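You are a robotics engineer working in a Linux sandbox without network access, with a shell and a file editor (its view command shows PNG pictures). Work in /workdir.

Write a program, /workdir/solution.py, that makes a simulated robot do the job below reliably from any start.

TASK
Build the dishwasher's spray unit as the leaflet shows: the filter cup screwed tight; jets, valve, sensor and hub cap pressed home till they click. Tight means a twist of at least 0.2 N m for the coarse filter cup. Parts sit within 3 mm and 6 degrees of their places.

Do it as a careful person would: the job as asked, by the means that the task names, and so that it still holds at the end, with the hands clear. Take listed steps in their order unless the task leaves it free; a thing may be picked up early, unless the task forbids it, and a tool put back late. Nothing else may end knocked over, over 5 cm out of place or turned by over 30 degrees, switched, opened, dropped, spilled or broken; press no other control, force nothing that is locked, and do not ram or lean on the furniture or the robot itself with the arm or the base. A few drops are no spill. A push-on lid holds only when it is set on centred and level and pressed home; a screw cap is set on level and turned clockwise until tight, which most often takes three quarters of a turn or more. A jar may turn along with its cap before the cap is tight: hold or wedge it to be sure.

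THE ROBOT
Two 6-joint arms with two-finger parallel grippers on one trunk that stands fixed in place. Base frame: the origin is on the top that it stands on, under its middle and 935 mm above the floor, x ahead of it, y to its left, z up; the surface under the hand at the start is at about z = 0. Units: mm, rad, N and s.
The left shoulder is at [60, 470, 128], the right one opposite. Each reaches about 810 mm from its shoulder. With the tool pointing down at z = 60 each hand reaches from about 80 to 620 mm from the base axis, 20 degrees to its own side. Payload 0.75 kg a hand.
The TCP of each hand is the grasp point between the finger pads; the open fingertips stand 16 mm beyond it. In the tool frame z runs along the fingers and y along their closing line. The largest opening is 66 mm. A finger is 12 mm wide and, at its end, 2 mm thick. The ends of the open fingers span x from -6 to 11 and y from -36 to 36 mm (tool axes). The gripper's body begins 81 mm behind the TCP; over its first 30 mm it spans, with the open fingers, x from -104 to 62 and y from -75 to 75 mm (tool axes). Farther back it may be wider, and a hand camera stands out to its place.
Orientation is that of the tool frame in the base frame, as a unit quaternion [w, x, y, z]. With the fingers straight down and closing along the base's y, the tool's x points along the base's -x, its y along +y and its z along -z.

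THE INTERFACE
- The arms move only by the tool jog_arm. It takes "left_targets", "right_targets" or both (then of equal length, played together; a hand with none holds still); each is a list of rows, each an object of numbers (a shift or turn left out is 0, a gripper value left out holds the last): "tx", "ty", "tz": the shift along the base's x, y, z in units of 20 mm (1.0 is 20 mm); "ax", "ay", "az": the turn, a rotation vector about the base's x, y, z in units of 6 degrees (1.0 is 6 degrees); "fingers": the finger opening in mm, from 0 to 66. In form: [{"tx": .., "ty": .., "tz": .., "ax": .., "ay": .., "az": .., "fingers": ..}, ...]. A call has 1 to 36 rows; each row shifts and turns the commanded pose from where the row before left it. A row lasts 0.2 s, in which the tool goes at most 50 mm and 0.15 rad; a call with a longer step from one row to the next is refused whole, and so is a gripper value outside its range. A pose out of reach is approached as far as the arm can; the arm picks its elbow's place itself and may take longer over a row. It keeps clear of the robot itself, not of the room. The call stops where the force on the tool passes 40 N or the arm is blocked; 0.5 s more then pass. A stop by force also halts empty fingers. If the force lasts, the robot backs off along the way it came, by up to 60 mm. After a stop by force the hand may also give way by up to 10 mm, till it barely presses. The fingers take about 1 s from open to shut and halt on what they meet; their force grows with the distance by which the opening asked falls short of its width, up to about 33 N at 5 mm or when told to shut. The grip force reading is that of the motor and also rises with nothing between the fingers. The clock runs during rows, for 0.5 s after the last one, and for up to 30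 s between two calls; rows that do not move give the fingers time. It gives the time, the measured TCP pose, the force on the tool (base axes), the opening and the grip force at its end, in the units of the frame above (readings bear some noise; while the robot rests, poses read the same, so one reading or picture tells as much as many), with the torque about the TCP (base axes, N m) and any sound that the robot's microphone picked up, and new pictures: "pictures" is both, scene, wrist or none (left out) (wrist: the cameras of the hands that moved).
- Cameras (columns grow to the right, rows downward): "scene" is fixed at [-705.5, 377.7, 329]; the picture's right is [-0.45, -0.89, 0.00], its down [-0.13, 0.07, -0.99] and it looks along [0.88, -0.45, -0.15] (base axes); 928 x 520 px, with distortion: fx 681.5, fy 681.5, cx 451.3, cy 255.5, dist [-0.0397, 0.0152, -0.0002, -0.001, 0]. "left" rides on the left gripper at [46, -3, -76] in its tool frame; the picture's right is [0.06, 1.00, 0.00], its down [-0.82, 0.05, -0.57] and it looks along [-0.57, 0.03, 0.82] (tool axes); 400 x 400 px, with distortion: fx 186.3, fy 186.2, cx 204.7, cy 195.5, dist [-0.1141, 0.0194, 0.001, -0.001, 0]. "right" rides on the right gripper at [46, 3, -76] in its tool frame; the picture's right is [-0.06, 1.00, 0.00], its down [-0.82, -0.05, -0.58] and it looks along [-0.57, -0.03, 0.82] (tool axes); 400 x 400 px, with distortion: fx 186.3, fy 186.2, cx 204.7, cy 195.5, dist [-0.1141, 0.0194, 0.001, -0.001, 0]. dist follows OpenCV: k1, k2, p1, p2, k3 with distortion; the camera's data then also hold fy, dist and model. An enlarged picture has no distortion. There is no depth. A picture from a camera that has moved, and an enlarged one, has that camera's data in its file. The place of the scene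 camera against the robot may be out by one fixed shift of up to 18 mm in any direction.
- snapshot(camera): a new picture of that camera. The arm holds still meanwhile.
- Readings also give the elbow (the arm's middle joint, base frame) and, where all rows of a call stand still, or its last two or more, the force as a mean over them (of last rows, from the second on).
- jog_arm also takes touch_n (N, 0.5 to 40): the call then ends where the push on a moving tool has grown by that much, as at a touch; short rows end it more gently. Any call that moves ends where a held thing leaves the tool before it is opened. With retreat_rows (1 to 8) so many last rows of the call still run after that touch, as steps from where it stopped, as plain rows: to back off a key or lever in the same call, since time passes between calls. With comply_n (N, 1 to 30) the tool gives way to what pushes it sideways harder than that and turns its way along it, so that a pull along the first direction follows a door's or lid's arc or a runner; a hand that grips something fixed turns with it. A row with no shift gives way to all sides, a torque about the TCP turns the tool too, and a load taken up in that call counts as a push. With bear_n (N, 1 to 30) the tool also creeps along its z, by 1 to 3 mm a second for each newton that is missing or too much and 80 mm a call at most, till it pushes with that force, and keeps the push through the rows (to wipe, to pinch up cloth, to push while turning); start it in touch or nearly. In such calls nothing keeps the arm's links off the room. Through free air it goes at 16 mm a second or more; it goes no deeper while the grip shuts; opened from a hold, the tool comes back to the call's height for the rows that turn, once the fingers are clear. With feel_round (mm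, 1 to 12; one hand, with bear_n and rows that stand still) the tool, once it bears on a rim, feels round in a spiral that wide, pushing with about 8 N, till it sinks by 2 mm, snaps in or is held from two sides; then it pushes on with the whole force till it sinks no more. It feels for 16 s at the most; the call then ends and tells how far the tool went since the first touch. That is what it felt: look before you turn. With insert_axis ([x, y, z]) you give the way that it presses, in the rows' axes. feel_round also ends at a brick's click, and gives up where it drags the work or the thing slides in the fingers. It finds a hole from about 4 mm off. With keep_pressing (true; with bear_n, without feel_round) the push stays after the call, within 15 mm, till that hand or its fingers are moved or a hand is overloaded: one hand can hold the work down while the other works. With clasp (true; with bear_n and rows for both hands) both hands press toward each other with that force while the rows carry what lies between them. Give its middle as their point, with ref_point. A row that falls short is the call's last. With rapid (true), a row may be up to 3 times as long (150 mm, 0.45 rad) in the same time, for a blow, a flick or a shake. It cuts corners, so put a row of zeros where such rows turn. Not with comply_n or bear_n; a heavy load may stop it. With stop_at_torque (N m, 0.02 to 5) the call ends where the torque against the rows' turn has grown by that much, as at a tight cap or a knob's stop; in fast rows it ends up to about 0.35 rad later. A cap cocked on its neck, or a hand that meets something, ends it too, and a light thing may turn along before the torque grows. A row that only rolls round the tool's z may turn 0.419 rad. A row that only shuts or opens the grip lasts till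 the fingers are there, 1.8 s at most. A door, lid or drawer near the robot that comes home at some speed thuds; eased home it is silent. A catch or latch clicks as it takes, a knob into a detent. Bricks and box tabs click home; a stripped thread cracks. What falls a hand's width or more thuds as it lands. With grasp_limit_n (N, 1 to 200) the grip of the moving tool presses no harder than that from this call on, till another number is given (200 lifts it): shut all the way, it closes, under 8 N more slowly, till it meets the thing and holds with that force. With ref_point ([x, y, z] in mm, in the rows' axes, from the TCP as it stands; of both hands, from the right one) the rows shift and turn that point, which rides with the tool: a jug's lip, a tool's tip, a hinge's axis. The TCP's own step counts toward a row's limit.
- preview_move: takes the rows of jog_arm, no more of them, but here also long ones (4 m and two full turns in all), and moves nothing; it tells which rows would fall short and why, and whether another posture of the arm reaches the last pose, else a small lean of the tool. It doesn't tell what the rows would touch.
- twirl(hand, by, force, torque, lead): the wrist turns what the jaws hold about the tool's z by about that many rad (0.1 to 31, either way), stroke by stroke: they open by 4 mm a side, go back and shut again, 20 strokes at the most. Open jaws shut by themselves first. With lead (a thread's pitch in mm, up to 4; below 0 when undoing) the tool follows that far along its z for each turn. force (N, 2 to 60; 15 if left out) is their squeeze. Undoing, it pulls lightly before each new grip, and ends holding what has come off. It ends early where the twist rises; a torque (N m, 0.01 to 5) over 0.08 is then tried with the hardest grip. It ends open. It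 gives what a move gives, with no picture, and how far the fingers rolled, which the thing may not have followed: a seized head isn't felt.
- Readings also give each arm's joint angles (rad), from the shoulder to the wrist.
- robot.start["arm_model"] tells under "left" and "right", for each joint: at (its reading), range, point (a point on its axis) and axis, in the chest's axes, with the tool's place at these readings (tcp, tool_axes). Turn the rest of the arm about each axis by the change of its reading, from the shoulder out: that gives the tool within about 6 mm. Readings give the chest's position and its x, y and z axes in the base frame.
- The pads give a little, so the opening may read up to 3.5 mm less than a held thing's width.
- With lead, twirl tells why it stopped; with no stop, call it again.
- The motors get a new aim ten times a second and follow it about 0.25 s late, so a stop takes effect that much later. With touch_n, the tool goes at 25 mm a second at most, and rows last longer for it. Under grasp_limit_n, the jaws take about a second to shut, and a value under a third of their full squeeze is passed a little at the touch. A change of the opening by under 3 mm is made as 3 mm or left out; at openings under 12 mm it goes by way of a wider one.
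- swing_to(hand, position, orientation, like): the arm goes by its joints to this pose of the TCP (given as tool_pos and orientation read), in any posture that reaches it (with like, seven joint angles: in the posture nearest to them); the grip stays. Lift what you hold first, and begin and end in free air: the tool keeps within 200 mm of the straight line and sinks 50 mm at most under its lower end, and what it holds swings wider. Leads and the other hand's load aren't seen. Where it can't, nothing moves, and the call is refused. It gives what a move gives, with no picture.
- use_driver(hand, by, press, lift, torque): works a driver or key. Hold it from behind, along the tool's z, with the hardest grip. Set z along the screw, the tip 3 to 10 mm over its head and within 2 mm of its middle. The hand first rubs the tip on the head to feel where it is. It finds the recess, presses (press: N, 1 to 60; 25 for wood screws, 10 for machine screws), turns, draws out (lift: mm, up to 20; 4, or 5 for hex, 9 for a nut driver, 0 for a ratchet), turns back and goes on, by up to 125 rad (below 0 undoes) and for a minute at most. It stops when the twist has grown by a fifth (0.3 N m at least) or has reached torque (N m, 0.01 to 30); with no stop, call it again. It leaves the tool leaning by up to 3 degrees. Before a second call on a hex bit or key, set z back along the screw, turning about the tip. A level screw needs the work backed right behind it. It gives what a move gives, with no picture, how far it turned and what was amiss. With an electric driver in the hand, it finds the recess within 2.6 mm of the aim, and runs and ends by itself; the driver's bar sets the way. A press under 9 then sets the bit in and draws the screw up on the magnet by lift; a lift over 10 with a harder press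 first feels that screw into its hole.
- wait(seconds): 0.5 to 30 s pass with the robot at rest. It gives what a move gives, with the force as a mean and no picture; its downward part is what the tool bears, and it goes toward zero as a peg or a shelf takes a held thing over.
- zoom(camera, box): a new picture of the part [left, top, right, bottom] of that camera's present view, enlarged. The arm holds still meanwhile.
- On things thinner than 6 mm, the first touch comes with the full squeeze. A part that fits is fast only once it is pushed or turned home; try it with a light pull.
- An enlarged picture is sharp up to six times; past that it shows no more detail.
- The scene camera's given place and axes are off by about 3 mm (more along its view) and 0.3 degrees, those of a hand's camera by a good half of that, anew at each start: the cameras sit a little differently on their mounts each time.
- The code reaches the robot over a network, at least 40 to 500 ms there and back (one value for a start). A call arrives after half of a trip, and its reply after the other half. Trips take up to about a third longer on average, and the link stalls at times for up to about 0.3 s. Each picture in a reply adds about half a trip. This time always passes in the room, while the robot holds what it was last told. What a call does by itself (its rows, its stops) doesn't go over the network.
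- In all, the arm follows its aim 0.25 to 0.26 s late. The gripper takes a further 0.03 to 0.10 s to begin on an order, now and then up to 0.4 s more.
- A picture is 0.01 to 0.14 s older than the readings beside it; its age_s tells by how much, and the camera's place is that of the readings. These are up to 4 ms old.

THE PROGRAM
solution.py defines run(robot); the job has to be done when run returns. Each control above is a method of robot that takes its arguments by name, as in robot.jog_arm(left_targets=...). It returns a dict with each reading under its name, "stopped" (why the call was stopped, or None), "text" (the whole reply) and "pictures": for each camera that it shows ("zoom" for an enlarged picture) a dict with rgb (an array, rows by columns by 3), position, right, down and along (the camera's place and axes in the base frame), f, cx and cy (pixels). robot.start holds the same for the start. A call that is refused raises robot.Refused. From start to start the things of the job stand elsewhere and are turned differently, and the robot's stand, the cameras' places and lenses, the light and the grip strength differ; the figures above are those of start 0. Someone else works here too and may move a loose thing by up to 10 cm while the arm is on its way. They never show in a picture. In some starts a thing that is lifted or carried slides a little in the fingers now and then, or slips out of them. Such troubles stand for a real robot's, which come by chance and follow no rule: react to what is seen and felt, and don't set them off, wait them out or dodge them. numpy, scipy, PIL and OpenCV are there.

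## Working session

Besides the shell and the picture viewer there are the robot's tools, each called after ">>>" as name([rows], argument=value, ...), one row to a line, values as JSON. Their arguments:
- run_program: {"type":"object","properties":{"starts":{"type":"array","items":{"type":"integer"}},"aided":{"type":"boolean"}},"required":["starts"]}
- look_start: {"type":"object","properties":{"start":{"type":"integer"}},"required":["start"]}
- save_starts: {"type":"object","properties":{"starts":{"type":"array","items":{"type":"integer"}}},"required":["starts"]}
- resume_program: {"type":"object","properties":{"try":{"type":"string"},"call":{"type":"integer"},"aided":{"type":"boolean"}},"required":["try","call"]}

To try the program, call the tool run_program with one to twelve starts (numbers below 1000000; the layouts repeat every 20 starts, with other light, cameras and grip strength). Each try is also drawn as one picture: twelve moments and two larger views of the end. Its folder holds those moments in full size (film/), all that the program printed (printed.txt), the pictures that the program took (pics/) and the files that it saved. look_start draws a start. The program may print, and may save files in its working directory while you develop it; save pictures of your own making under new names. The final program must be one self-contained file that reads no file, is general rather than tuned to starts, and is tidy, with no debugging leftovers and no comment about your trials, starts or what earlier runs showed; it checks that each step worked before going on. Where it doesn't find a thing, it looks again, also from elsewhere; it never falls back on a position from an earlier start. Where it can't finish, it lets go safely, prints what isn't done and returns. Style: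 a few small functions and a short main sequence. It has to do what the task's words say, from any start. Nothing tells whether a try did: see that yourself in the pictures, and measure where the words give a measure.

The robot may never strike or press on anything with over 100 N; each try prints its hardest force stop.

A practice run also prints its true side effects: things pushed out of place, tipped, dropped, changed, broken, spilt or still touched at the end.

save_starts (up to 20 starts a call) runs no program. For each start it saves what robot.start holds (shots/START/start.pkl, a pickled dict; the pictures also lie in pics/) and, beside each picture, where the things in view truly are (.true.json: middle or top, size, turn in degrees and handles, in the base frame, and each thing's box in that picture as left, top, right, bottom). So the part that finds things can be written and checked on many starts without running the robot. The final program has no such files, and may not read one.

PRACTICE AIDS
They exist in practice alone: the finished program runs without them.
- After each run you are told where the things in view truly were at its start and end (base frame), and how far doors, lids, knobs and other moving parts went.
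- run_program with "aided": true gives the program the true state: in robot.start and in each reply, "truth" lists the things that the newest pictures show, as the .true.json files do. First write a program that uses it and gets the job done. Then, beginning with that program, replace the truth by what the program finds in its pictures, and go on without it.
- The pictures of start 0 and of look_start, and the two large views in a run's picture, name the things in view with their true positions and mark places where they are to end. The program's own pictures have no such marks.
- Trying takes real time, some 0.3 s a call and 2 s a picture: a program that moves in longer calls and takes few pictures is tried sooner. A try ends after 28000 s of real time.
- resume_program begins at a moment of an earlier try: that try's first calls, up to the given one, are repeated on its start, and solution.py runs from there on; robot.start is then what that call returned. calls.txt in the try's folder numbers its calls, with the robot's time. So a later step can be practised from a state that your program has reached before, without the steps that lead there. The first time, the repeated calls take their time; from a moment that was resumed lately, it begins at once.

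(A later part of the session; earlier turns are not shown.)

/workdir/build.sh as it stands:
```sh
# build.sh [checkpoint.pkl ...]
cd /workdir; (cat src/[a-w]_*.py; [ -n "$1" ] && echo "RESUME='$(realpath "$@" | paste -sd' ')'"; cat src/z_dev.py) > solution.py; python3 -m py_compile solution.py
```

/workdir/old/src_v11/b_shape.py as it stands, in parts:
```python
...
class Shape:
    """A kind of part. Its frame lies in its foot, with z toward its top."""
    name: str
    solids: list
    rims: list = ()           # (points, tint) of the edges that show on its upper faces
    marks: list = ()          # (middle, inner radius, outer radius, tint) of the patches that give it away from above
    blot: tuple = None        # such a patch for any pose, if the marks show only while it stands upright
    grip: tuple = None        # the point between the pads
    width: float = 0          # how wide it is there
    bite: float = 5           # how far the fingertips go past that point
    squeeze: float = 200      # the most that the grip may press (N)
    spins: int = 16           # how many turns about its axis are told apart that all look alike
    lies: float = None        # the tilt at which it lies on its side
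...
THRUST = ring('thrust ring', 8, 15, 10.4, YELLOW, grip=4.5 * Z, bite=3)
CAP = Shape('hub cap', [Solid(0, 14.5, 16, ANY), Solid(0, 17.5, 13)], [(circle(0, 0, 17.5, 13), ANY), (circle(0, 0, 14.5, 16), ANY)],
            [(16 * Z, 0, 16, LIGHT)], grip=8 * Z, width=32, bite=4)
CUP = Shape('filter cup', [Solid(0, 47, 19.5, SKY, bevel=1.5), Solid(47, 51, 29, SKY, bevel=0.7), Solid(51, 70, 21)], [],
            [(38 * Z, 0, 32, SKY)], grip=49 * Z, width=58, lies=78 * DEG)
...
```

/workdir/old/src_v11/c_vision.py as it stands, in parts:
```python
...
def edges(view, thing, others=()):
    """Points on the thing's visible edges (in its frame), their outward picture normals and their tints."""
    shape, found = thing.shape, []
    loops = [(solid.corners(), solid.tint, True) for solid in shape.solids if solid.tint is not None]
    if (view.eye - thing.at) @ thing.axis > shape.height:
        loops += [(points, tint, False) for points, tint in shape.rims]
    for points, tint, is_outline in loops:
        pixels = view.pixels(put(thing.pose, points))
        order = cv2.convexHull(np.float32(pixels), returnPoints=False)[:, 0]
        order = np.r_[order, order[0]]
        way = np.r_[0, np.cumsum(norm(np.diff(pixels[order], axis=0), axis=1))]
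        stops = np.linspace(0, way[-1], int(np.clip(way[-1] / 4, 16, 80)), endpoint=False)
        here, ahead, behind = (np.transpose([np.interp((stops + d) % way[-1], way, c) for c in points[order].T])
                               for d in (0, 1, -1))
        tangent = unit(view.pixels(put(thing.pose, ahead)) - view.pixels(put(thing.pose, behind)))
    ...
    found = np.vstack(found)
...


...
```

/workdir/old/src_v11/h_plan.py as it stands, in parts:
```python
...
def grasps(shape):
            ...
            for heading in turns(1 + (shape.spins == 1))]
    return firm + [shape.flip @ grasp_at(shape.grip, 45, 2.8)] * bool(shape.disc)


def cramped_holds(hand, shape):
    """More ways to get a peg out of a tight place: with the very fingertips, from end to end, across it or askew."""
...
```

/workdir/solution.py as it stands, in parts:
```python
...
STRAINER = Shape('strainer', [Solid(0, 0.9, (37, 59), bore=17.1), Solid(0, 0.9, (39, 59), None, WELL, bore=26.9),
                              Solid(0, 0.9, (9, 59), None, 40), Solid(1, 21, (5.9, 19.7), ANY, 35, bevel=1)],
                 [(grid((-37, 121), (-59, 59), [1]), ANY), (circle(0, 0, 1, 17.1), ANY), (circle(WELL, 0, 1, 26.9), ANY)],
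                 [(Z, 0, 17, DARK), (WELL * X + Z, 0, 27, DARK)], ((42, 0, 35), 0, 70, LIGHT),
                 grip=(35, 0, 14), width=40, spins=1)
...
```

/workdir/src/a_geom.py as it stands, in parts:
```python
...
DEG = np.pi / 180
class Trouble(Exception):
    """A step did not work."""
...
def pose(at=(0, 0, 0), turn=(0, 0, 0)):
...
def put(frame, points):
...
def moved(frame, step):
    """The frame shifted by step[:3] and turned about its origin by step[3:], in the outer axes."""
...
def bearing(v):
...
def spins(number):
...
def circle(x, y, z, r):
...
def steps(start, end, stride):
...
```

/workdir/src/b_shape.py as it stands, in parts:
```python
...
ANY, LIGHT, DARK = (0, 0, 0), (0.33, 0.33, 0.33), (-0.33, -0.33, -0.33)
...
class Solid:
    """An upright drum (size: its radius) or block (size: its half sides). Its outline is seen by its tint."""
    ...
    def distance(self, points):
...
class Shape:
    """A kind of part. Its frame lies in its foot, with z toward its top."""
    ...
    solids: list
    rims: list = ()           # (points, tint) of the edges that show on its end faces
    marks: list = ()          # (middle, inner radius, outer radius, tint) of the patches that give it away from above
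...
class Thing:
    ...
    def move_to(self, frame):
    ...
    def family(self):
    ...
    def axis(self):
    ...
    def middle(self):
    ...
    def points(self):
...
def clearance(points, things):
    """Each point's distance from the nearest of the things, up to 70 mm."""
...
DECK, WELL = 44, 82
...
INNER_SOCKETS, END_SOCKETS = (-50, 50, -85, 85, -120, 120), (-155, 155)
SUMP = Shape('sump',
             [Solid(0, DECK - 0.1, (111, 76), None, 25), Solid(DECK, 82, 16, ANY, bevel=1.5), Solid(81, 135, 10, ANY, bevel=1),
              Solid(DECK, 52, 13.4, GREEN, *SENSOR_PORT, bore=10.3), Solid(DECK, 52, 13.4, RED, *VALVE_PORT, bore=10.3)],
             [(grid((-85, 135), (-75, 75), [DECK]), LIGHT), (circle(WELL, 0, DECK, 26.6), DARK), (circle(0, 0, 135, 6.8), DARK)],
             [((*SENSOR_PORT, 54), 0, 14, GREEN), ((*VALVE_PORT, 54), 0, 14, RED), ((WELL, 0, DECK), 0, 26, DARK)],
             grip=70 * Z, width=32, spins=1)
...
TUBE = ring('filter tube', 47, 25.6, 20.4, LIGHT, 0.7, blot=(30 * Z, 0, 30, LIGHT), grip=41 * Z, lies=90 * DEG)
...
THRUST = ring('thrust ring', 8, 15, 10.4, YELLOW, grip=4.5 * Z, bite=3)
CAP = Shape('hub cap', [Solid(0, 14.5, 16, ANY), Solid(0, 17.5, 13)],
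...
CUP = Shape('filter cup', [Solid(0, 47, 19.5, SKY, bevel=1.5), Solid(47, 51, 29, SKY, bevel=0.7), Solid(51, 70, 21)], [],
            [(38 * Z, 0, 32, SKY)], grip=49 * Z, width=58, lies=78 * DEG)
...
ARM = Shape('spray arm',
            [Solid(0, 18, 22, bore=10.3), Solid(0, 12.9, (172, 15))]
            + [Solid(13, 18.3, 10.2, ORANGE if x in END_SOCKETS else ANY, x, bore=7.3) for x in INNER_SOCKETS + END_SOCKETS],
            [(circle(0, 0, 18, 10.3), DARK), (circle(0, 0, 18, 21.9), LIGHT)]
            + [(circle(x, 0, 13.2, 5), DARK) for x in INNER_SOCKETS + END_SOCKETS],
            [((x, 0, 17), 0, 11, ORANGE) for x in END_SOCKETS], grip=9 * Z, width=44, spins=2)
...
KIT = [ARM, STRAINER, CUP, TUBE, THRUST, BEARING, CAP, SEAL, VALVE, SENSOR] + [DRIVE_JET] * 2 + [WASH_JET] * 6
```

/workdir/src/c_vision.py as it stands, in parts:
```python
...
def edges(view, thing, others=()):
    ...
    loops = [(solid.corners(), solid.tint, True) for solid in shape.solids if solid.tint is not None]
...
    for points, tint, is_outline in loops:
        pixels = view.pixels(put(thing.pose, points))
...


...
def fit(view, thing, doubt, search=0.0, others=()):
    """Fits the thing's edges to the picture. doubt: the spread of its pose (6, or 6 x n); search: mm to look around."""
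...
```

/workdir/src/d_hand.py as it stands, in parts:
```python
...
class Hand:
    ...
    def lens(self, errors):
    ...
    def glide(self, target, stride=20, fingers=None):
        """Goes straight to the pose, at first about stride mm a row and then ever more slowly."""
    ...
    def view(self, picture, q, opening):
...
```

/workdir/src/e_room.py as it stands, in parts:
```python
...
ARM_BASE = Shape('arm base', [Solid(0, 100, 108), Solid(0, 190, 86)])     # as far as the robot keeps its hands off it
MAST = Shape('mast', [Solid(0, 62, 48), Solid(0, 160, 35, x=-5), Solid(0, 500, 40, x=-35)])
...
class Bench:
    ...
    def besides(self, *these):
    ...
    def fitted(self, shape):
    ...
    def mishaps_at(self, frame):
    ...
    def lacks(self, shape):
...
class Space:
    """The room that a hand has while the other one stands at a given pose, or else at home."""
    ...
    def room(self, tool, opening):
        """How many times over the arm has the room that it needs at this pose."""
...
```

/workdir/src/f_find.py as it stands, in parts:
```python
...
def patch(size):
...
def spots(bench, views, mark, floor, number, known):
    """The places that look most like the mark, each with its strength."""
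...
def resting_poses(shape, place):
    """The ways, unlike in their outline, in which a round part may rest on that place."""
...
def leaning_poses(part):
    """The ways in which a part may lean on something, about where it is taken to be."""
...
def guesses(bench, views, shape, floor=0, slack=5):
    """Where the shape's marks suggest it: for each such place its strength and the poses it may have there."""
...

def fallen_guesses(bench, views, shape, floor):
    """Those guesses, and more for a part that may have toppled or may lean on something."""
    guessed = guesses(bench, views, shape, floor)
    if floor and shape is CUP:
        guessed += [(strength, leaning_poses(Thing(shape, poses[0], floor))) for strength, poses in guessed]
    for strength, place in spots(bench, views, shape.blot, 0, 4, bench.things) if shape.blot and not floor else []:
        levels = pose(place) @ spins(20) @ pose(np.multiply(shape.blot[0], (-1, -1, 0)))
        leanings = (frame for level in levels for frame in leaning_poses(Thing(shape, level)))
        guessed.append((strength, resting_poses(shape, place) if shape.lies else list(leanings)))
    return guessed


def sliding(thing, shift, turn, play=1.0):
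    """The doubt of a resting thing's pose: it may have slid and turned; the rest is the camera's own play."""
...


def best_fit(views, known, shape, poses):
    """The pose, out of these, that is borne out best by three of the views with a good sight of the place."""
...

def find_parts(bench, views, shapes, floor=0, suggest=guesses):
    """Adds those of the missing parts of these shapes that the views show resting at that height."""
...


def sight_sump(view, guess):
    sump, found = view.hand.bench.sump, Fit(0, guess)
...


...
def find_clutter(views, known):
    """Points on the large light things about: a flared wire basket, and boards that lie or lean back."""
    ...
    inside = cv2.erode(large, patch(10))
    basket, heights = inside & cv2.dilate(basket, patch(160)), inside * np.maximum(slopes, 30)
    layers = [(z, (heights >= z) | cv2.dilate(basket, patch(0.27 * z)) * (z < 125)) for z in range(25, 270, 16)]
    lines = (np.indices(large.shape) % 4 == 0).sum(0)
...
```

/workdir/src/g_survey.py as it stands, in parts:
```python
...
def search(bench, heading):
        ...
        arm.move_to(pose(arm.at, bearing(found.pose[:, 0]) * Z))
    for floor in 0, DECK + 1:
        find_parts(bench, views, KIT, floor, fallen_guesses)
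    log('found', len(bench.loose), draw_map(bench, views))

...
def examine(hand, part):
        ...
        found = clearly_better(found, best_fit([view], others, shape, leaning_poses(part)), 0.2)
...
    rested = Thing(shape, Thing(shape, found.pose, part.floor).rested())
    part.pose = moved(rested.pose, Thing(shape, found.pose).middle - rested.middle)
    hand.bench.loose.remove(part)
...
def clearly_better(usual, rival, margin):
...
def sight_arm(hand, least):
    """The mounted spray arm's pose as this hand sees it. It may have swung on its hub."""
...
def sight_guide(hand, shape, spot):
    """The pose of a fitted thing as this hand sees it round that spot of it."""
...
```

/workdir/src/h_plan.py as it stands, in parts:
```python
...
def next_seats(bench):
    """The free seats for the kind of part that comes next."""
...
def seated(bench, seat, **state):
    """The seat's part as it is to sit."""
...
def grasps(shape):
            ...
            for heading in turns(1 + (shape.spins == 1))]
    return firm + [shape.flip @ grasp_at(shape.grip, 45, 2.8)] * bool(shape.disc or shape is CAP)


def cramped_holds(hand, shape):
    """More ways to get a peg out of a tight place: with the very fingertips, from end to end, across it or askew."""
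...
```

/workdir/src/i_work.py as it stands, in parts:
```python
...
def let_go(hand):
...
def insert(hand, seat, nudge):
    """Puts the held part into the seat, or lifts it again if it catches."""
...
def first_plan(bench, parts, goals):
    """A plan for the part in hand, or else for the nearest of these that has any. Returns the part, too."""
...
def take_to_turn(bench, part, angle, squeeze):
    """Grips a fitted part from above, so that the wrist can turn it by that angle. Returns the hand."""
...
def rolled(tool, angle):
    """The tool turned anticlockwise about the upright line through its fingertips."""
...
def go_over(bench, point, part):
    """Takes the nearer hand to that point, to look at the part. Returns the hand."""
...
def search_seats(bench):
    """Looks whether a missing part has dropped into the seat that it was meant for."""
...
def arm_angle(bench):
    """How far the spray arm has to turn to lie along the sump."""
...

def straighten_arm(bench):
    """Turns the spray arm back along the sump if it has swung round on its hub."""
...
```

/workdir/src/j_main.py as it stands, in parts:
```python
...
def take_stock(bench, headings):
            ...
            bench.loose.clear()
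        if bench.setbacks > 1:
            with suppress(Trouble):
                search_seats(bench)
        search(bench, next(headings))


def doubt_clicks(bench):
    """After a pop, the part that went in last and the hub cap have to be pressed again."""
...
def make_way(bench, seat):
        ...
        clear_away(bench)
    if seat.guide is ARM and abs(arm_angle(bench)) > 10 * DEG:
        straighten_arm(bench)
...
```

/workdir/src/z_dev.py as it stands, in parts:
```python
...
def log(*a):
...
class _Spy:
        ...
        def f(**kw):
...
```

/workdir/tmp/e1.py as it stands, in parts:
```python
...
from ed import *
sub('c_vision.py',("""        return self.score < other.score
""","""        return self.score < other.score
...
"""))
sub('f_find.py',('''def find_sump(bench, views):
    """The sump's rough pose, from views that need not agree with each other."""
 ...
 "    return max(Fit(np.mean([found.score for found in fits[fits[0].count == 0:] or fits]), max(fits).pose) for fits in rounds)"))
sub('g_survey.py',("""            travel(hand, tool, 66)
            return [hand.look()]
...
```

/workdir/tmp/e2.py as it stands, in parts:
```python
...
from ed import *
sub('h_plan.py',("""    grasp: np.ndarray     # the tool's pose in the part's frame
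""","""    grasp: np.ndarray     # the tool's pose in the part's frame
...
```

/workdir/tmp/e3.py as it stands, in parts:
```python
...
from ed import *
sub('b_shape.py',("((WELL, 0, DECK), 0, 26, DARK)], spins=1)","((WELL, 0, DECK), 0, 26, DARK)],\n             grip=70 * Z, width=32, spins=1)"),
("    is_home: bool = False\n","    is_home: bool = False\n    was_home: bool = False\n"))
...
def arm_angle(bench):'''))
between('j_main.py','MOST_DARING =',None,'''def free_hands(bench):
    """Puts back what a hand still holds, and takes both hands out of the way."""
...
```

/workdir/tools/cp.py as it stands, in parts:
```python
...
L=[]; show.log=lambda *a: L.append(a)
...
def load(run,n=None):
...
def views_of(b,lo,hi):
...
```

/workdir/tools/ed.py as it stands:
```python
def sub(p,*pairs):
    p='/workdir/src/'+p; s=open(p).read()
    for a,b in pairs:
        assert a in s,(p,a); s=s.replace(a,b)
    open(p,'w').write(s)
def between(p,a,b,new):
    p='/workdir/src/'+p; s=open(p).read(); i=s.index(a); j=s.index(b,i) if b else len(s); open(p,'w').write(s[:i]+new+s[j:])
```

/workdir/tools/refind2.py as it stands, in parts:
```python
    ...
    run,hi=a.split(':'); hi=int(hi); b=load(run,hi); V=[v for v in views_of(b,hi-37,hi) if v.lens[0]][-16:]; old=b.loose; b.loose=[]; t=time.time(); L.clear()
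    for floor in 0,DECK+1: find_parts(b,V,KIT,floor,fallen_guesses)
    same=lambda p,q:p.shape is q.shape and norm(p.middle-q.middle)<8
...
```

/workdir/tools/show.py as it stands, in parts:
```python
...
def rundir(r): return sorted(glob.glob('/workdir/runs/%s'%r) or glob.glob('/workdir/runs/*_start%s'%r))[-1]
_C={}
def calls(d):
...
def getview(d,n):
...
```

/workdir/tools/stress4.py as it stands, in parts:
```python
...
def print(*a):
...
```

View /workdir/tmp/a.png

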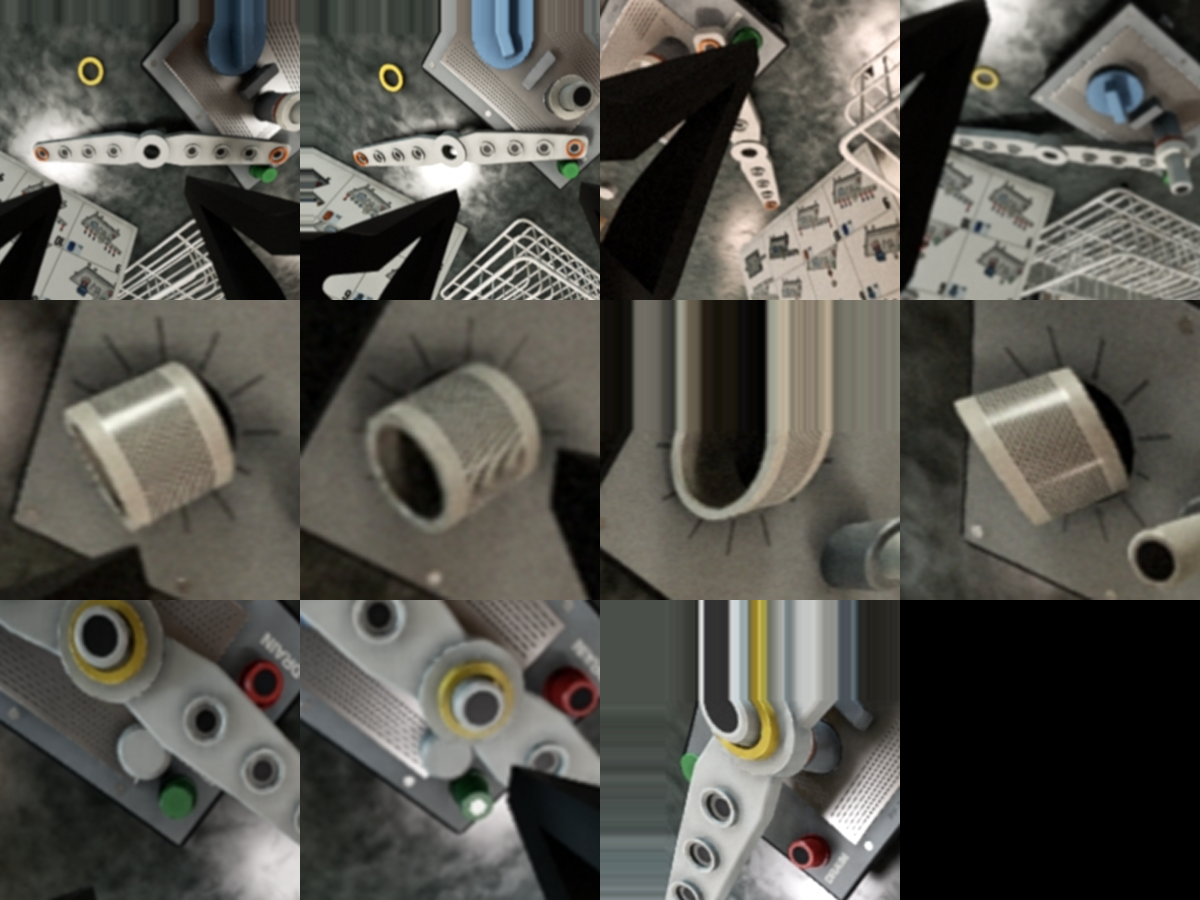

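```bash
cd /workdir; python3 - <<'E'
import sys; sys.path.insert(0,'tools')
from ed import *
sub('b_shape.py',
("""CAP = Shape('hub cap', [Solid(0, 14.5, 16, ANY), Solid(0, 17.5, 13)], [(circle(0, 0, 17.5, 13), ANY), (circle(0, 0, 14.5, 16), ANY)],
            [(16 * Z, 0, 16, LIGHT)], grip=8 * Z, width=32, bite=4)
""","""CAP = Shape('hub cap', [Solid(0, 14.5, 16, ANY), Solid(0, 17.5, 13)],
            [(circle(0, 0, z, r), ANY) for z, r in ((17.5, 13), (14.5, 16), (0, 16), (0, 11))],
            [(16 * Z, 0, 16, LIGHT)], (24 * Z, 0, 16, LIGHT), grip=8 * Z, width=32, bite=4, lies=90 * DEG)
"""),
("of the edges that show on its upper faces","of the edges that show on its end faces"))
sub('c_vision.py',
("""    if (view.eye - thing.at) @ thing.axis > shape.height:
        loops += [(points, tint, False) for points, tint in shape.rims]
""","""    level = (view.eye - thing.at) @ thing.axis
    loops += [(points, tint, False) for points, tint in shape.rims if (level > shape.height if points[0, 2] else level < 0)]
"""))
sub('g_survey.py',
("""    rested = Thing(shape, Thing(shape, found.pose, part.floor).rested())
""","""    if shape is CAP:
        found = clearly_better(found, best_fit([view], others, shape, [found.pose @ shape.flip]), 0.1)
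    rested = Thing(shape, Thing(shape, found.pose, part.floor).rested())
"""))
sub('h_plan.py',("* bool(shape.disc)\n\n\ndef cramped","* bool(shape.disc or shape is CAP)\n\n\ndef cramped"))
E
bash build.sh; cat > tools/capflip.py <<'E'
import sys; sys.path.insert(0,'/workdir/tools')
from cp import *
S={s.name:s for s in KIT+[SUMP,MAST,ARM_BASE]}
for run in sys.argv[1:]:
    d=rundir(run)
    if not os.path.exists(d+'/calls.pkl'): continue
    for n,c in enumerate(calls(d),1):
        w=c[2].get('view')
        if w and w['fits'] and w['fits'][0][0]=='hub cap' and w['fits'][0][3]==8:
            v=getview(d,n); f=w['fits'][0]; others=[Thing(S[a],p) for a,p in f[7] if a in S]; part=Thing(CAP,f[1])
            A=fit(v,part,sliding(part,5,.15,.6),8,others); B=best_fit([v],others,CAP,[A.pose@CAP.flip])
            print(run,n,'%.2f %.2f %+.2f'%(A.score,B.score,B.score-A.score),(Thing(CAP,B.pose).middle-Thing(CAP,A.pose).middle).round(1))
    show._C.clear()
E
sed -i '2a import os' tools/capflip.py; ls runs | grep -E '^0(2[78]|3[016]|4[145])_' | timeout 550 xargs -P2 -n20 python3 tools/capflip.py > tmp/cap.txt; wc -l tmp/cap.txt; sort -k5,5gr tmp/cap.txt | awk 'NR<=3 || ($5<0.1 && n++<8)'; awk '$5>0.1{print $1,$5}' tmp/cap.txt | sort | awk '{a[$1]=a[$1]" "$2} END{for(k in a)print k,a[k]}'
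```

```text
103 tmp/cap.txt
045_start126 1049 0.59 0.78 +0.19 [-0.2 -0.3 -2.1]
045_start126 1343 0.59 0.78 +0.19 [-0.2 -0.3 -2.1]
045_start126 748 0.61 0.78 +0.17 [-0.2 -0.3 -2. ]
045_start128 1308 0.65 0.74 +0.09 [-0.4 -0.2 -1.9]
030_start53 1468 0.00 0.00 +0.00 [0. 0. 0.]
031_start52 446 0.15 0.14 -0.02 [-1.5 -0.1  0. ]
030_start53 605 0.79 0.63 -0.16 [-0.2 -0.  -2.3]
031_start53 477 0.80 0.63 -0.17 [-0.2  0.  -2.2]
041_start104 602 0.82 0.65 -0.17 [-0.2  0.  -2.4]
036_start65 575 0.81 0.63 -0.18 [-0.2  0.  -2.4]
044_start112 436 0.80 0.62 -0.18 [-0.2  0.  -2.3]
045_start134  +0.13 +0.14 +0.14 +0.15 +0.16 +0.16 +0.16
045_start126  +0.14 +0.16 +0.16 +0.17 +0.17 +0.19 +0.19
045_start128  +0.13 +0.13 +0.14 +0.14 +0.14 +0.15
```

```bash
cd /workdir; python3 - <<'E'
import sys; sys.path.insert(0,'tools')
from ed import *
sub('g_survey.py',("clearly_better(found, best_fit([view], others, shape, [found.pose @ shape.flip]), 0.1)","max(found, best_fit([view], others, shape, [found.pose @ shape.flip]))"))
s=open('src/i_work.py').read(); i=s.index('def straighten_arm')
s=s[:i]+'''def turn_arm(bench, angle):
    arm = bench.fitted(ARM)
    hand = take_to_turn(bench, arm, angle, 8)
    hand.glide(rolled(hand.tool, angle))
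    let_go(hand)
    arm.move_to(moved(arm.pose, np.r_[0, 0, 0, angle * Z]))


def straighten_arm(bench):
    """Turns the spray arm back along the sump if it has swung round on its hub."""
    arm = bench.fitted(ARM)
    for _ in range(4):
        hand = go_over(bench, arm.at + 90 * Z, arm)
        sight_guide(hand, SUMP, (0, 0, DECK))
        sight_arm(hand, 0.35)
        log('arm angle', arm_angle(bench) / DEG)
        if abs(arm_angle(bench)) < 2.5 * DEG:
            return
        turn_arm(bench, arm_angle(bench))
    raise Trouble('the spray arm does not lie along the sump')


def swing_aside(bench):
    """Turns the spray arm off what may have dropped under it, and away from the nearest loose part, if there is room."""
    arm, space = bench.fitted(ARM), Space(bench.hands[0], without=bench.sump.family())
    for angle in 1.3, -1.3, 0.7, -0.7:
        sweep = [put(arm.pose @ pose(turn=turn * Z), ARM.points) for turn in steps(0, angle, 0.1)]
        if space.distance(np.vstack(sweep)).min() > 10:
            return turn_arm(bench, angle)
'''
open('src/i_work.py','w').write(s)
E
cat > /tmp/a.py <<'E'
import sys; sys.path.insert(0,'/workdir/tools')
from cp import *
for run,n in ('045_start121',739),('036_start69',900):
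    b=load(run,n); arm=b.fitted(ARM); seats=next_seats(b); print(run,[(p.shape.name,put(inv(b.sump.pose),p.middle).round()) for p in b.loose if p.floor or norm(p.at-b.sump.at)<200], b.sump.at, bearing(b.sump.pose[:,0])/DEG)
    P=arm.pose.copy(); space=Space(b.hands[0],without=b.sump.family())
    for a in 0,1.3,-1.3,.7,-.7:
        arm.move_to(P); free=space.distance(np.vstack([put(P@pose(turn=t*Z),ARM.points) for t in steps(0,a,.1)])).min()
        arm.move_to(P@pose(turn=a*Z)); L.clear()
        for dare in 0,18:
            b.daring=dare
            try: first_plan(b,[p for p in b.loose if p.shape is seats[0].shape and norm(p.at-b.sump.at)<200],[seated(b,s) for s in seats]); print(a,dare,int(free),L[-1][2:])
            except Trouble as e: print(a,dare,int(free),e)
E
bash build.sh; timeout 550 python3 /tmp/a.py
```

```text
045_start121 [('drive jet', array([ -27., -113.,    7.])), ('wash jet', array([  84., -188.,    7.])), ('hub cap', array([-34.,  34.,  54.]))] [277.83 -57.36   0.  ] -176.78952889769366
0 0 24 no way to take the hub cap to its place
0 18 24 no way to take the hub cap to its place
1.3 0 8 (1.1547920638076536, '(313,-89,up) > R20 > seat0')
1.3 18 8 (1.1547920638076536, '(313,-89,up) > R20 > seat0')
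-1.3 0 24 (5.843588180543319, '(313,-89,up) > R45 > seat0')
-1.3 18 24 (5.843588180543319, '(313,-89,up) > R45 > seat0')
0.7 0 8 (1.2612239186666259, '(313,-89,up) > R20 > seat0')
0.7 18 8 (1.2612239186666259, '(313,-89,up) > R20 > seat0')
-0.7 0 24 (3.83900681219688, '(313,-89,up) > R0 > seat0')
-0.7 18 24 (3.83900681219688, '(313,-89,up) > R0 > seat0')
036_start69 [] [ 281.53 -133.19    0.  ] -169.92727969840738
0 0 70 the wash jet is not to be found
0 18 70 the wash jet is not to be found
1.3 0 41 the wash jet is not to be found
1.3 18 41 the wash jet is not to be found
-1.3 0 70 the wash jet is not to be found
-1.3 18 70 the wash jet is not to be found
0.7 0 41 the wash jet is not to be found
0.7 18 41 the wash jet is not to be found
-0.7 0 70 the wash jet is not to be found
-0.7 18 70 the wash jet is not to be found
```

```bash
cd /workdir; python3 - <<'E'
import sys; sys.path.insert(0,'tools')
from ed import *
sub('i_work.py',("may have dropped under it, and away from the nearest loose part, if there is room.","may have dropped under it, as far as there is room."))
sub('j_main.py',("""        if bench.setbacks > 1:
            with suppress(Trouble):
                search_seats(bench)
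""","""        if bench.setbacks > 1:
            with suppress(Trouble):
                search_seats(bench)
        if bench.setbacks in (3, 5) and bench.fitted(ARM):
            with suppress(Trouble):
                swing_aside(bench)
"""),("    if seat.guide is ARM and abs(arm_angle(bench)) > 10 * DEG:","    if seat.guide is ARM and abs(arm_angle(bench)) > 10 * DEG and bench.setbacks < 3:"))
between('f_find.py','def fallen_guesses','def sliding','''def fallen_guesses(bench, views, shape, floor):
    """Those guesses, and more for a part that may have toppled, may lean on something or may hang in the well."""
    guessed = guesses(bench, views, shape, floor)
    for strength, place in spots(bench, views, shape.blot, floor, 4, bench.things) if shape.blot else []:
        levels = pose(place) @ spins(20) @ pose(np.multiply(shape.blot[0], (-1, -1, 0)))
        leanings = (frame for level in levels for frame in leaning_poses(Thing(shape, level)))
        guessed.append((strength, resting_poses(shape, place) if shape.lies else list(leanings)))
    if floor and shape in (CUP, TUBE):
        guessed += [(strength, leaning_poses(Thing(shape, poses[0], floor))) for strength, poses in guessed]
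    return guessed


''')
E
bash build.sh; sed -n '/^def fallen_guesses/,/^def sliding/p' src/f_find.py | tail -5; cat > /tmp/a.py <<'E'
import sys; sys.path.insert(0,'/workdir/tools')
from cp import *
np.set_printoptions(precision=2,suppress=True)
for hi in 294,335,376,412:
    b=load('045_start129',hi); V=[v for v in views_of(b,hi-37,hi) if v.lens[0]][-16:]; b.loose=[p for p in b.loose if p.shape is not TUBE]; L.clear(); t=time.time()
    find_parts(b,V,KIT,DECK+1,fallen_guesses)
    print(hi,[(p.middle,p.axis) for p in b.loose if p.shape is TUBE],int(time.time()-t)); 
    for l in L[:4]: print('   ',round(l[2]),round(l[3],2),l[4])
E
timeout 550 python3 /tmp/a.py
```

```text
        guessed += [(strength, leaning_poses(Thing(shape, poses[0], floor))) for strength, poses in guessed]
    return guessed


def sliding(thing, shift, turn, play=1.0):
294 [(array([ 205.82, -144.48,   64.12]), array([-0.45, -0.75,  0.49]))] 27
    37 0.71 [ 205.82 -144.48   64.12]
    11 0.79 [ 204.56 -145.49   63.26]
    37 0.54 [ 202.59 -139.31   70.57]
    30 0.46 [178.48 -93.32  70.58]
335 [(array([ 202.96, -140.12,   70.64]), array([-0.38, -0.93, -0.  ]))] 27
    35 0.57 [ 202.96 -140.12   70.64]
    35 0.56 [ 203.62 -139.41   70.56]
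    29 0.51 [ 168.08 -106.15   70.63]
    29 0.47 [ 166.93 -104.45   70.61]
376 [(array([ 201.72, -145.67,   63.99]), array([-0.44, -0.72,  0.54]))] 28
    32 0.87 [ 201.72 -145.67   63.99]
    32 0.62 [ 200.92 -137.64   70.62]
    30 0.53 [ 167.12 -104.96   70.6 ]
    26 0.5 [284.45 -82.06  78.27]
412 [(array([ 200.4 , -147.46,   62.84]), array([-0.43, -0.72,  0.54]))] 27
    36 0.77 [ 200.4  -147.46   62.84]
    36 0.69 [ 206.48 -138.87   70.55]
    19 0.79 [ 201.26 -149.53   61.89]
    26 0.59 [ 185.63 -105.7    81.08]
```

```bash
cd /workdir; python3 - <<'E'
import sys; sys.path.insert(0,'tools')
from ed import *
between('f_find.py','def find_parts','def sight_sump','''def candidates(bench, views, shape, floor, suggest):
    """What may be a part of this shape on that floor: its worth, its score and the part. Places that gave trouble count less."""
    guessed = suggest(bench, views, shape, floor)
    for strength, poses in guessed:
        if strength > 0.3 * guessed[0][0]:
            found = best_fit(views, bench.things, shape, poses)
            yield strength * found.score ** 4 * 0.4 ** bench.mishaps_at(found.pose), found.score, Thing(shape, found.pose, floor)


def find_parts(bench, views, shapes, floors=(0,), suggest=guesses):
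    """Adds those of the missing parts of these shapes that the views show resting at one of these heights."""
    for shape in filter(bench.lacks, dict.fromkeys(shapes)):
        found = [entry for floor in floors for entry in candidates(bench, views, shape, floor, suggest)]
        for worth, score, part in sorted(found, key=lambda entry: -entry[0]):
            least = 0.42 if shape.disc else 0.65 if part.leans and not shape.lies else 0.5
            is_new = clearance(part.middle[None], bench.things)[0] > 3
            log('.cand', shape.name, float(worth), score, part.middle, is_new)
            if score > least and is_new and bench.lacks(shape):
                bench.loose.append(part)


''')
sub('f_find.py',('its worth, its score and the part. Places','its worth, its score and the part. Places'))
sub('g_survey.py',("""    for floor in 0, DECK + 1:
        find_parts(bench, views, KIT, floor, fallen_guesses)
""","""    find_parts(bench, views, KIT, (0, DECK + 1), fallen_guesses)
"""))
E
sed -i 's/    for floor in 0,DECK+1: find_parts(b,V,KIT,floor,fallen_guesses)/    find_parts(b,V,KIT,(0,DECK+1),fallen_guesses)/' tools/refind2.py
bash build.sh; for r in runs/04[15]_*; do grep -h ' found ' $r/log.txt | awk -v r=$(basename $r) '$1>100 && !s[r]++ {print r":"$1, $4, $5}'; done | tr '\n' ';'
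```

```text
041_start100:192 16 [];041_start101:244 14 ['strainer'];041_start102:192 16 [];041_start103:199 18 [];041_start104:214 15 [];041_start105:249 15 [];041_start106:358 12 ['hub;041_start107:121 17 ['sensor'];041_start108:222 13 ['filter;041_start109:198 16 [];041_start110:226 13 ['filter;041_start115:221 14 ['strainer'];045_start120:679 5 [];045_start121:215 16 [];045_start124:141 18 [];045_start126:143 18 [];045_start127:124 18 [];045_start128:469 11 [];045_start129:110 18 [];045_start130:169 16 [];045_start131:126 18 [];045_start132:108 18 [];045_start133:127 18 [];045_start134:146 17 [];
```

```bash
cd /workdir; (printf '%s\n' 045_start121:739 045_start126:746 045_start128:574 045_start134:543 045_start120:679 045_start128:469 045_start129:335 045_start130:169 041_start100:192 041_start101:244 041_start102:192 041_start104:214 041_start105:249 041_start106:358 041_start108:222 041_start110:226 041_start115:221 045_start121:215 045_start124:141 045_start131:126 | xargs -P2 -n1 python3 tools/refind2.py > tmp/refind.txt 2>&1 &) ; sleep 570; cat tmp/refind.txt | sed 's/array//g; s/  */ /g'
```

```text
045_start126:746 16 n 9 new [] gone [] 21s
045_start121:739 16 n 9 new [] gone [] 22s
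045_start134:543 16 n 9 new [] gone [] 21s
045_start128:574 16 n 9 new [('wash jet', ([ 345., -371., 7.]), False)] gone [('wash jet', ([ 381., -360., 7.]))] 22s
045_start120:679 16 n 5 new [] gone [] 7s
045_start128:469 16 n 11 new [] gone [] 37s
045_start129:335 16 n 16 new [] gone [] 235s
045_start130:169 16 n 15 new [] gone [('wash jet', ([ 45., 131., 7.]))] 224s
041_start101:244 16 n 15 new [('strainer', ([309., -94., 50.]), False)] gone [] 215s
041_start100:192 16 n 16 new [('filter tube', ([ 245., -177., 81.]), True)] gone [('filter tube', ([ 573., -379., 26.]))] 243s
```

```bash
cd /workdir; pkill -f xargs; pkill -f refind2; python3 - <<'E'
import sys; sys.path.insert(0,'tools')
from ed import *
sub('f_find.py',("""    for strength, place in spots(bench, views, shape.blot, floor, 4, bench.things) if shape.blot else []:
""","""    may_have_fallen = shape.blot and (shape.lies or not floor)
    for strength, place in spots(bench, views, shape.blot, floor, 4, bench.things) if may_have_fallen else []:
"""))
E
bash build.sh; ./rg 041_start100 150 330 'push|above|lower|grip|sump again|=== |close|at grasp|see |in hand|down' 110 | head -24; ./rg 045_start128 430 580 'push|above|lower|grip|sump again|=== |close|at grasp|see |in hand|down' 110 | head -20
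```

```text
153 DROP filter tube 6 14 ['enters']
154 DROPPED at [298.6 -170.1 38.4]
154 TROUBLE forced drop of filter tube
192 found 16 []
192 plan filter tube 2.83 (573,-379,-93) > R45 > seat82
194 TROUBLE the filter tube is not where it was
201 in seat? filter tube 0.73 295 [-0.4 0.2 3.7 0.4 -0.6 0.1]
235 found 15 []
235 plan strainer 1.24 (392,-419,up) > R18 > seat0
244 plan strainer 0.76 R18 > seat0
264 FITTED strainer True 0.71 156 [1 0.5 0.4 -0.6 0 -0.1] guide 0.65 289 [0 0.2 0.2]
264 plan filter cup 2.78 (244,-416,157) > R39 > seat0
266 plan filter cup 9.86 (237,-439,167) > R90 > (155,-270,-59) > R39 > seat0
268 plan filter cup 9.86 (235,-451,172) > R90 > (155,-270,-59) > R39 > seat0
275 plan filter cup 9.63 R90 > (155,-270,-59) > R39 > seat0
281 plan filter cup 2.35 (155,-269,-59) > R39 > seat0
288 plan filter cup 1.01 R39 > seat0
295 DROP filter cup 6 17 ['enters']
296 DROPPED at [298.9 -170.4 57.3]
296 TROUBLE forced drop of filter cup
431 DROPPED at [335.3 -314.2 6.5]
431 TROUBLE forced drop of wash jet
469 found 11 []
469 plan wash jet 0.70 (338,-316,-152) > R110 > (335,-360,-150)
478 plan wash jet 0.35 R110 > (335,-360,-150)
484 plan spray arm 0.67 (496,-227,up) > R0 > seat0
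491 plan spray arm 0.29 R0 > seat0
505 FITTED spray arm True 0.74 203 [0 -0.1 -1.5 0 0 0.1] guide 0.77 87 [0.7 1.8 0.1]
505 plan thrust ring 1.09 (417,-245,up) > R0 > seat0
514 plan thrust ring 0.32 R0 > seat0
528 FITTED thrust ring True 0.90 267 [0.1 0.5 0 0 0.1 0.2] guide 0.60 165 [0 0.4 -0.2]
528 plan hub cap 0.53 (259,-407,up) > R0 > seat0
535 plan hub cap 0.29 R0 > seat0
535 DROP hub cap 8 15 ['travel']
536 * jog_arm heard: thud
536 DROPPED at [280.3 -87.2 165 ]
536 TROUBLE forced drop of hub cap
574 arm again 0.74 [0.3 -0.5 -0.8 0 0 0.1]
574 found 9 []
574 plan hub cap 0.52 (394,-341,up) > R0 > seat0
```

```bash
cd /workdir; grep -h 'cand filter tube' runs/0{38,39,40,41,42,43,45}_*/log.txt -H | awk '$1!~/ /{ } { split($1,a,"/"); n=$2+0; if (n>100 && $8>0.5) print a[2],n,$7,$8,$9,$10,$11,$12}' | tr -d '[]' | awk '!s[$1 $2]++' | head -30
```

```text
038_start67 211 86.65 0.85  322.3 -339.3 25.6
041_start100 192 32.73 0.64  573.4 -379.4 25.6
041_start102 192 73.04 0.66  252.7 -297. 23.6
041_start109 198 74.27 0.65  378.4 -313.3 23.7
045_start121 215 36.42 0.63 451.3 59.2 25.6 True
045_start124 141 66.67 0.81  417.9 -299.1 23.7
045_start126 143 72.43 0.70  329.9 -268.5 23.7
045_start129 335 38.59 0.63  580.9 -358.3 25.6
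045_start129 376 39.86 0.63  583.2 -353. 25.6
045_start129 489 35.70 0.58  581.6 -354. 25.6
045_start130 169 114.13 0.79  279.8 -238.3 23.7
```

```bash
cd /workdir; python3 - <<'E'
import sys; sys.path.insert(0,'tools')
from ed import *
sub('f_find.py',("least = 0.42 if shape.disc else 0.65 if part.leans and not shape.lies else 0.5","least = 0.42 if shape.disc else 0.5 if shape is CUP or part.axis[2] > 0.99 else 0.65"))
E
bash build.sh; cat > tools/refind3.py <<'E'
"""refind3.py RUN:hi:name ... : forget this shape and find it again from the search that ended at call hi"""
import sys; sys.path.insert(0,'/workdir/tools')
from cp import *
np.set_printoptions(precision=2,suppress=True)
for a in sys.argv[1:]:
    run,hi,name=a.split(':'); hi=int(hi); b=load(run,hi); V=[v for v in views_of(b,hi-37,hi) if v.lens[0]][-16:]; S=next(s for s in KIT if name in s.name)
    b.clutter=find_clutter(views_of(b,1,int(sorted(glob.glob(b.d+'/s0*.pkl'))[0][-8:-4])),(b0:=load(run,int(sorted(glob.glob(b.d+'/s0*.pkl'))[0][-8:-4]))).besides(*[p for p in b0.loose if p.shape is not ARM]))
    b.loose=[p for p in b.loose if p.shape is not S]; L.clear(); t=time.time()
    find_parts(b,V,[S],(0,DECK+1),fallen_guesses)
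    print(a,[(p.middle.round(),p.axis) for p in b.loose if p.shape is S],'%ds'%(time.time()-t),[(round(l[2],1),round(l[3],2)) for l in L[:4]],flush=True); show._C.clear()
E
printf '%s\n' 041_start100:192:tube 045_start121:215:tube 045_start129:335:tube 041_start102:192:tube 045_start124:141:tube 045_start121:739:cap 045_start126:746:cap 045_start128:574:cap 045_start134:543:cap 041_start108:222:cup 041_start110:226:cup | timeout 570 xargs -P2 -n1 python3 tools/refind3.py 2>&1 | sed 's/array//g; s/  */ /g; s/np.float64//g'
```

```text
041_start100:192:tube [(([ 245., -177., 81.]), ([-0. , -0.87, 0.48]))] 36s [(8.9, (0.71)), (5.4, (0.64)), (4.0, (0.55)), (3.4, (0.62))]
045_start121:215:tube [] 38s [(5.8, (0.63)), (2.6, (0.55)), (2.3, (0.56)), (1.8, (0.49))]
041_start102:192:tube [(([ 253., -297., 24.]), ([0., 0., 1.]))] 33s [(14.2, (0.66)), (2.9, (0.56)), (2.8, (0.5)), (1.8, (0.5))]
045_start129:335:tube [] 34s [(6.2, (0.63)), (3.8, (0.57)), (3.4, (0.56)), (1.9, (0.51))]
045_start121:739:cap [(([314., -89., 54.]), ([ 0., -0., 1.]))] 13s [(16.6, (0.76)), (15.3, (0.76)), (3.7, (0.55)), (3.5, (0.51))]
045_start126:746:cap [(([ 369., -228., 9.]), ([-0., -0., 1.]))] 14s [(24.3, (0.77)), (18.1, (0.77)), (4.6, (0.59)), (4.1, (0.56))]
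045_start124:141:tube [(([ 418., -299., 24.]), ([0., 0., 1.]))] 33s [(26.8, (0.8)), (12.2, (0.8)), (4.5, (0.6)), (4.1, (0.58))]
045_start128:574:cap [(([ 395., -341., 9.]), ([-0., -0., 1.]))] 13s [(40.0, (0.9)), (27.3, (0.9)), (11.9, (0.65)), (4.4, (0.56))]
045_start134:543:cap [(([ 481., -229., 9.]), ([-0., -0., 1.]))] 13s [(21.4, (0.83)), (2.9, (0.58)), (2.4, (0.53)), (2.1, (0.43))]
041_start110:226:cup [(([ 294., -112., 75.]), ([-0.4 , 0.82, 0.42]))] 4s [(7.6, (0.79)), (0.9, (0.46))]
041_start108:222:cup [(([ 245., -162., 76.]), ([ 0.81, -0.59, -0.04]))] 13s [(1.2, (0.57)), (0.3, (0.39)), (0.1, (0.37)), (0.1, (0.34))]
```

```bash
cd /workdir; python3 - <<'E'
import sys; sys.path.insert(0,'tools')
from ed import *
sub('f_find.py',("""    if floor and shape in (CUP, TUBE):
""","""    if shape is ARM and not floor:
        lows, highs = (spots(bench, views, shape.marks[0], level, 25, bench.things) for level in (0, DECK + 15))
        guessed += [(min(s, t), [pose((a + b) / 2, bearing(b - a) * Z) @ pose(turn=-0.19 * Y)])
                    for s, a in lows for t, b in highs if abs(norm(b - a) - np.ptp(END_SOCKETS)) < 20]
    if floor and shape in (CUP, TUBE):
"""))
E
bash build.sh; printf '%s\n' 045_start127:488:arm 045_start127:529:arm 045_start127:570:arm 045_start127:611:arm | timeout 570 xargs -P2 -n1 python3 tools/refind3.py 2>&1 | sed 's/array//g; s/  */ /g; s/np.float64//g'
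```

```text
045_start127:488:arm [] 14s [(0.8, (0.45)), (0.7, (0.44)), (0.2, (0.3)), (0.1, (0.3))]
045_start127:529:arm [] 24s [(0.5, (0.56)), (0.1, (0.3)), (0.1, (0.29)), (0.1, (0.27))]
045_start127:570:arm [] 14s [(0.2, (0.35)), (0.2, (0.34)), (0.2, (0.33)), (0.2, (0.32))]
045_start127:611:arm [] 14s [(0.2, (0.32)), (0.2, (0.31)), (0.1, (0.32)), (0.1, (0.3))]
```

```bash
cd /workdir; python3 - <<'E'
import sys; sys.path.insert(0,'tools')
from ed import *
sub('f_find.py',("""    if shape is ARM and not floor:
        lows, highs = (spots(bench, views, shape.marks[0], level, 25, bench.things) for level in (0, DECK + 15))
        guessed += [(min(s, t), [pose((a + b) / 2, bearing(b - a) * Z) @ pose(turn=-0.19 * Y)])
                    for s, a in lows for t, b in highs if abs(norm(b - a) - np.ptp(END_SOCKETS)) < 20]
""",""),
("""    basket, heights = inside & cv2.dilate(basket, patch(160)), inside * np.maximum(slopes, 30)
""","""    basket = cv2.morphologyEx(inside & cv2.dilate(basket, patch(160)), cv2.MORPH_CLOSE, patch(160))
    heights = inside * np.maximum(slopes, 30)
"""))
E
bash build.sh; python3 tools/clut.py 3; cat smoke; ./smoke 031_start48 031_start50
```

```text
031_start59 [457 457 455 457 452 452 447] -32 425 14861 38 wash jet 71
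044_start119 [457 455 455 450 452 450 450] -37 430 14953 33 wash jet 72
045_start130 [447 447 455 457 447 447 442] -35 422 16464 59 spray arm 88
031_start60 [437 437 437 437 437 435 435] -37 427 18416 44 spray arm 64
045_start120 [437 437 437 437 435 435 432] -30 422 18071 54 spray arm 71
025_start5 [432 432 432 430 430 430 425] -32 430 17966 42 wash jet 56
nearest part [(2, '025_start2', 'thrust ring'), (25, '036_start78', 'wash jet'), (28, '028_start38', 'wash jet'), (29, '044_start118', 'wash jet'), (32, '027_start33', 'spray arm')]
most points [(18071, '045_start120'), (18416, '031_start60'), (18425, '025_start3'), (18563, '028_start40'), (18995, '025_start2')] fewest [(13372, '041_start100'), (13627, '028_start43'), (13904, '044_start112'), (14345, '027_start33'), (14528, '031_start50')]
#!/bin/bash
# smoke RUN... : offline logic test, two at a time
cd /workdir; bash build.sh; [ -n "$EXTRA" ] && cat $EXTRA >> solution.py; printf '%s\n' "$@" | xargs -P2 -n1 python3 tools/fake.py
for r in "$@"; do echo "# $r"; grep -A40 CRASH tmp/fake$r/log.txt | grep -v '\^\|~~' | tail -9; grep -E "TROUBLE|END|found" tmp/fake$r/log.txt; done
The spray unit is built.
Setback: no clear way for the left hand
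The spray unit is built.
# 031_start48
 545 1106.3 END real 157 cpu 156
# 031_start50
 410  827.6 TROUBLE no clear way for the left hand
 515 1046.9 END real 166 cpu 164
```

```bash
cd /workdir; R=runs/045_start; bash build.sh ${R}126/s0746.pkl ${R}128/s0574.pkl ${R}134/s0543.pkl ${R}121/s0739.pkl ${R}129/s0294.pkl; cat >> solution.py <<'E'
FORGET=True
STEPS=7
_adv2 = advance
def advance(b):
    return bool(b.fitted(CAP) and b.fitted(CAP).is_home and abs(arm_angle(b)) < .1 or b.fitted(TUBE) and not b.fitted(STRAINER)) or _adv2(b)
E
python3 -m py_compile solution.py; for x in 126/s0746 128/s0574 134/s0543 121/s0739 129/s0294; do python3 -c "import pickle;print(pickle.load(open('${R}$x.pkl','rb'))[4]['clock'])"; done
```

```text
1459.3
1063.2
1197.5
1363.2
542.4
```

>>> resume_program(try="045_start126", call=746)

```text
start 126: the program ran to its end; ended at 1639 s after 79 calls; force stops 0; side effects: none; picture: runs/046_start126/film.png
truly, at the start (base frame, mm): dishwasher sump middle [247.0, -92.0, 67.0], turned 43.0 degrees; fine filter tube middle [334.0, -267.0, 23.0], turned -86.0 degrees; flat strainer middle [385.0, -433.0, 10.0], turned -92.0 degrees; hub seal middle [309.0, 125.0, 4.0], turned 90.0 degrees; bearing ring middle [241.0, -468.0, 5.0], turned -67.0 degrees; bare spray arm middle [492.0, -197.0, 9.0], turned -91.0 degrees; thrust ring middle [429.0, -219.0, 4.0], turned 166.0 degrees; drain check valve middle [223.0, 87.0, 12.0], turned -89.0 degrees; water sensor middle [330.0, 199.0, 10.0], turned -123.0 degrees; coarse filter cup middle [245.0, -375.0, 26.0], turned 112.0 degrees; wash jet middle [307.0, 306.0, 7.0], turned 34.0 degrees; wash jet middle [407.0, 15.0, 7.0], turned 28.0 degrees; wash jet middle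 [385.0, 104.0, 7.0], turned 6.0 degrees; drive jet middle [263.0, 165.0, 7.0], turned 160.0 degrees; wash jet middle [265.0, 83.0, 7.0], turned 23.0 degrees; wash jet middle [407.0, -59.0, 7.0], turned -6.0 degrees
truly, at the end (base frame, mm): dishwasher sump middle [251.0, -93.0, 67.0], turned 44.0 degrees; fine filter tube middle [290.0, -51.0, 35.0], turned -67.0 degrees; flat strainer middle [261.0, -78.0, 55.0], turned 44.0 degrees; hub seal middle [231.0, -109.0, 86.0], turned -114.0 degrees; bearing ring middle [231.0, -109.0, 95.0], turned -23.0 degrees; bare spray arm middle [231.0, -108.0, 109.0], turned 44.0 degrees; thrust ring middle [231.0, -108.0, 122.0], turned -178.0 degrees; water sensor middle [153.0, -120.0, 59.0], turned 83.0 degrees; coarse filter cup middle [290.0, -51.0, 47.0], turned -4.0 degrees; wash jet middle [307.0, 306.0, 7.0], turned 34.0 degrees; wash jet middle [238.0, 224.0, 7.0], turned -150.0 degrees; drive jet middle [263.0, 165.0, 7.0], turned 160.0 degrees; wash jet middle [265.0, 83.0, 7.0], turned 23.0 degrees; wash jet middle [438.0, -139.0, 7.0], turned 25.0 degrees; drive jet middle [292.0, 350.0, 7.0], turned 151.0 degrees; hub cap middle [231.0, -108.0, 135.0], turned 19.0 degrees
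The spray unit is built.
```

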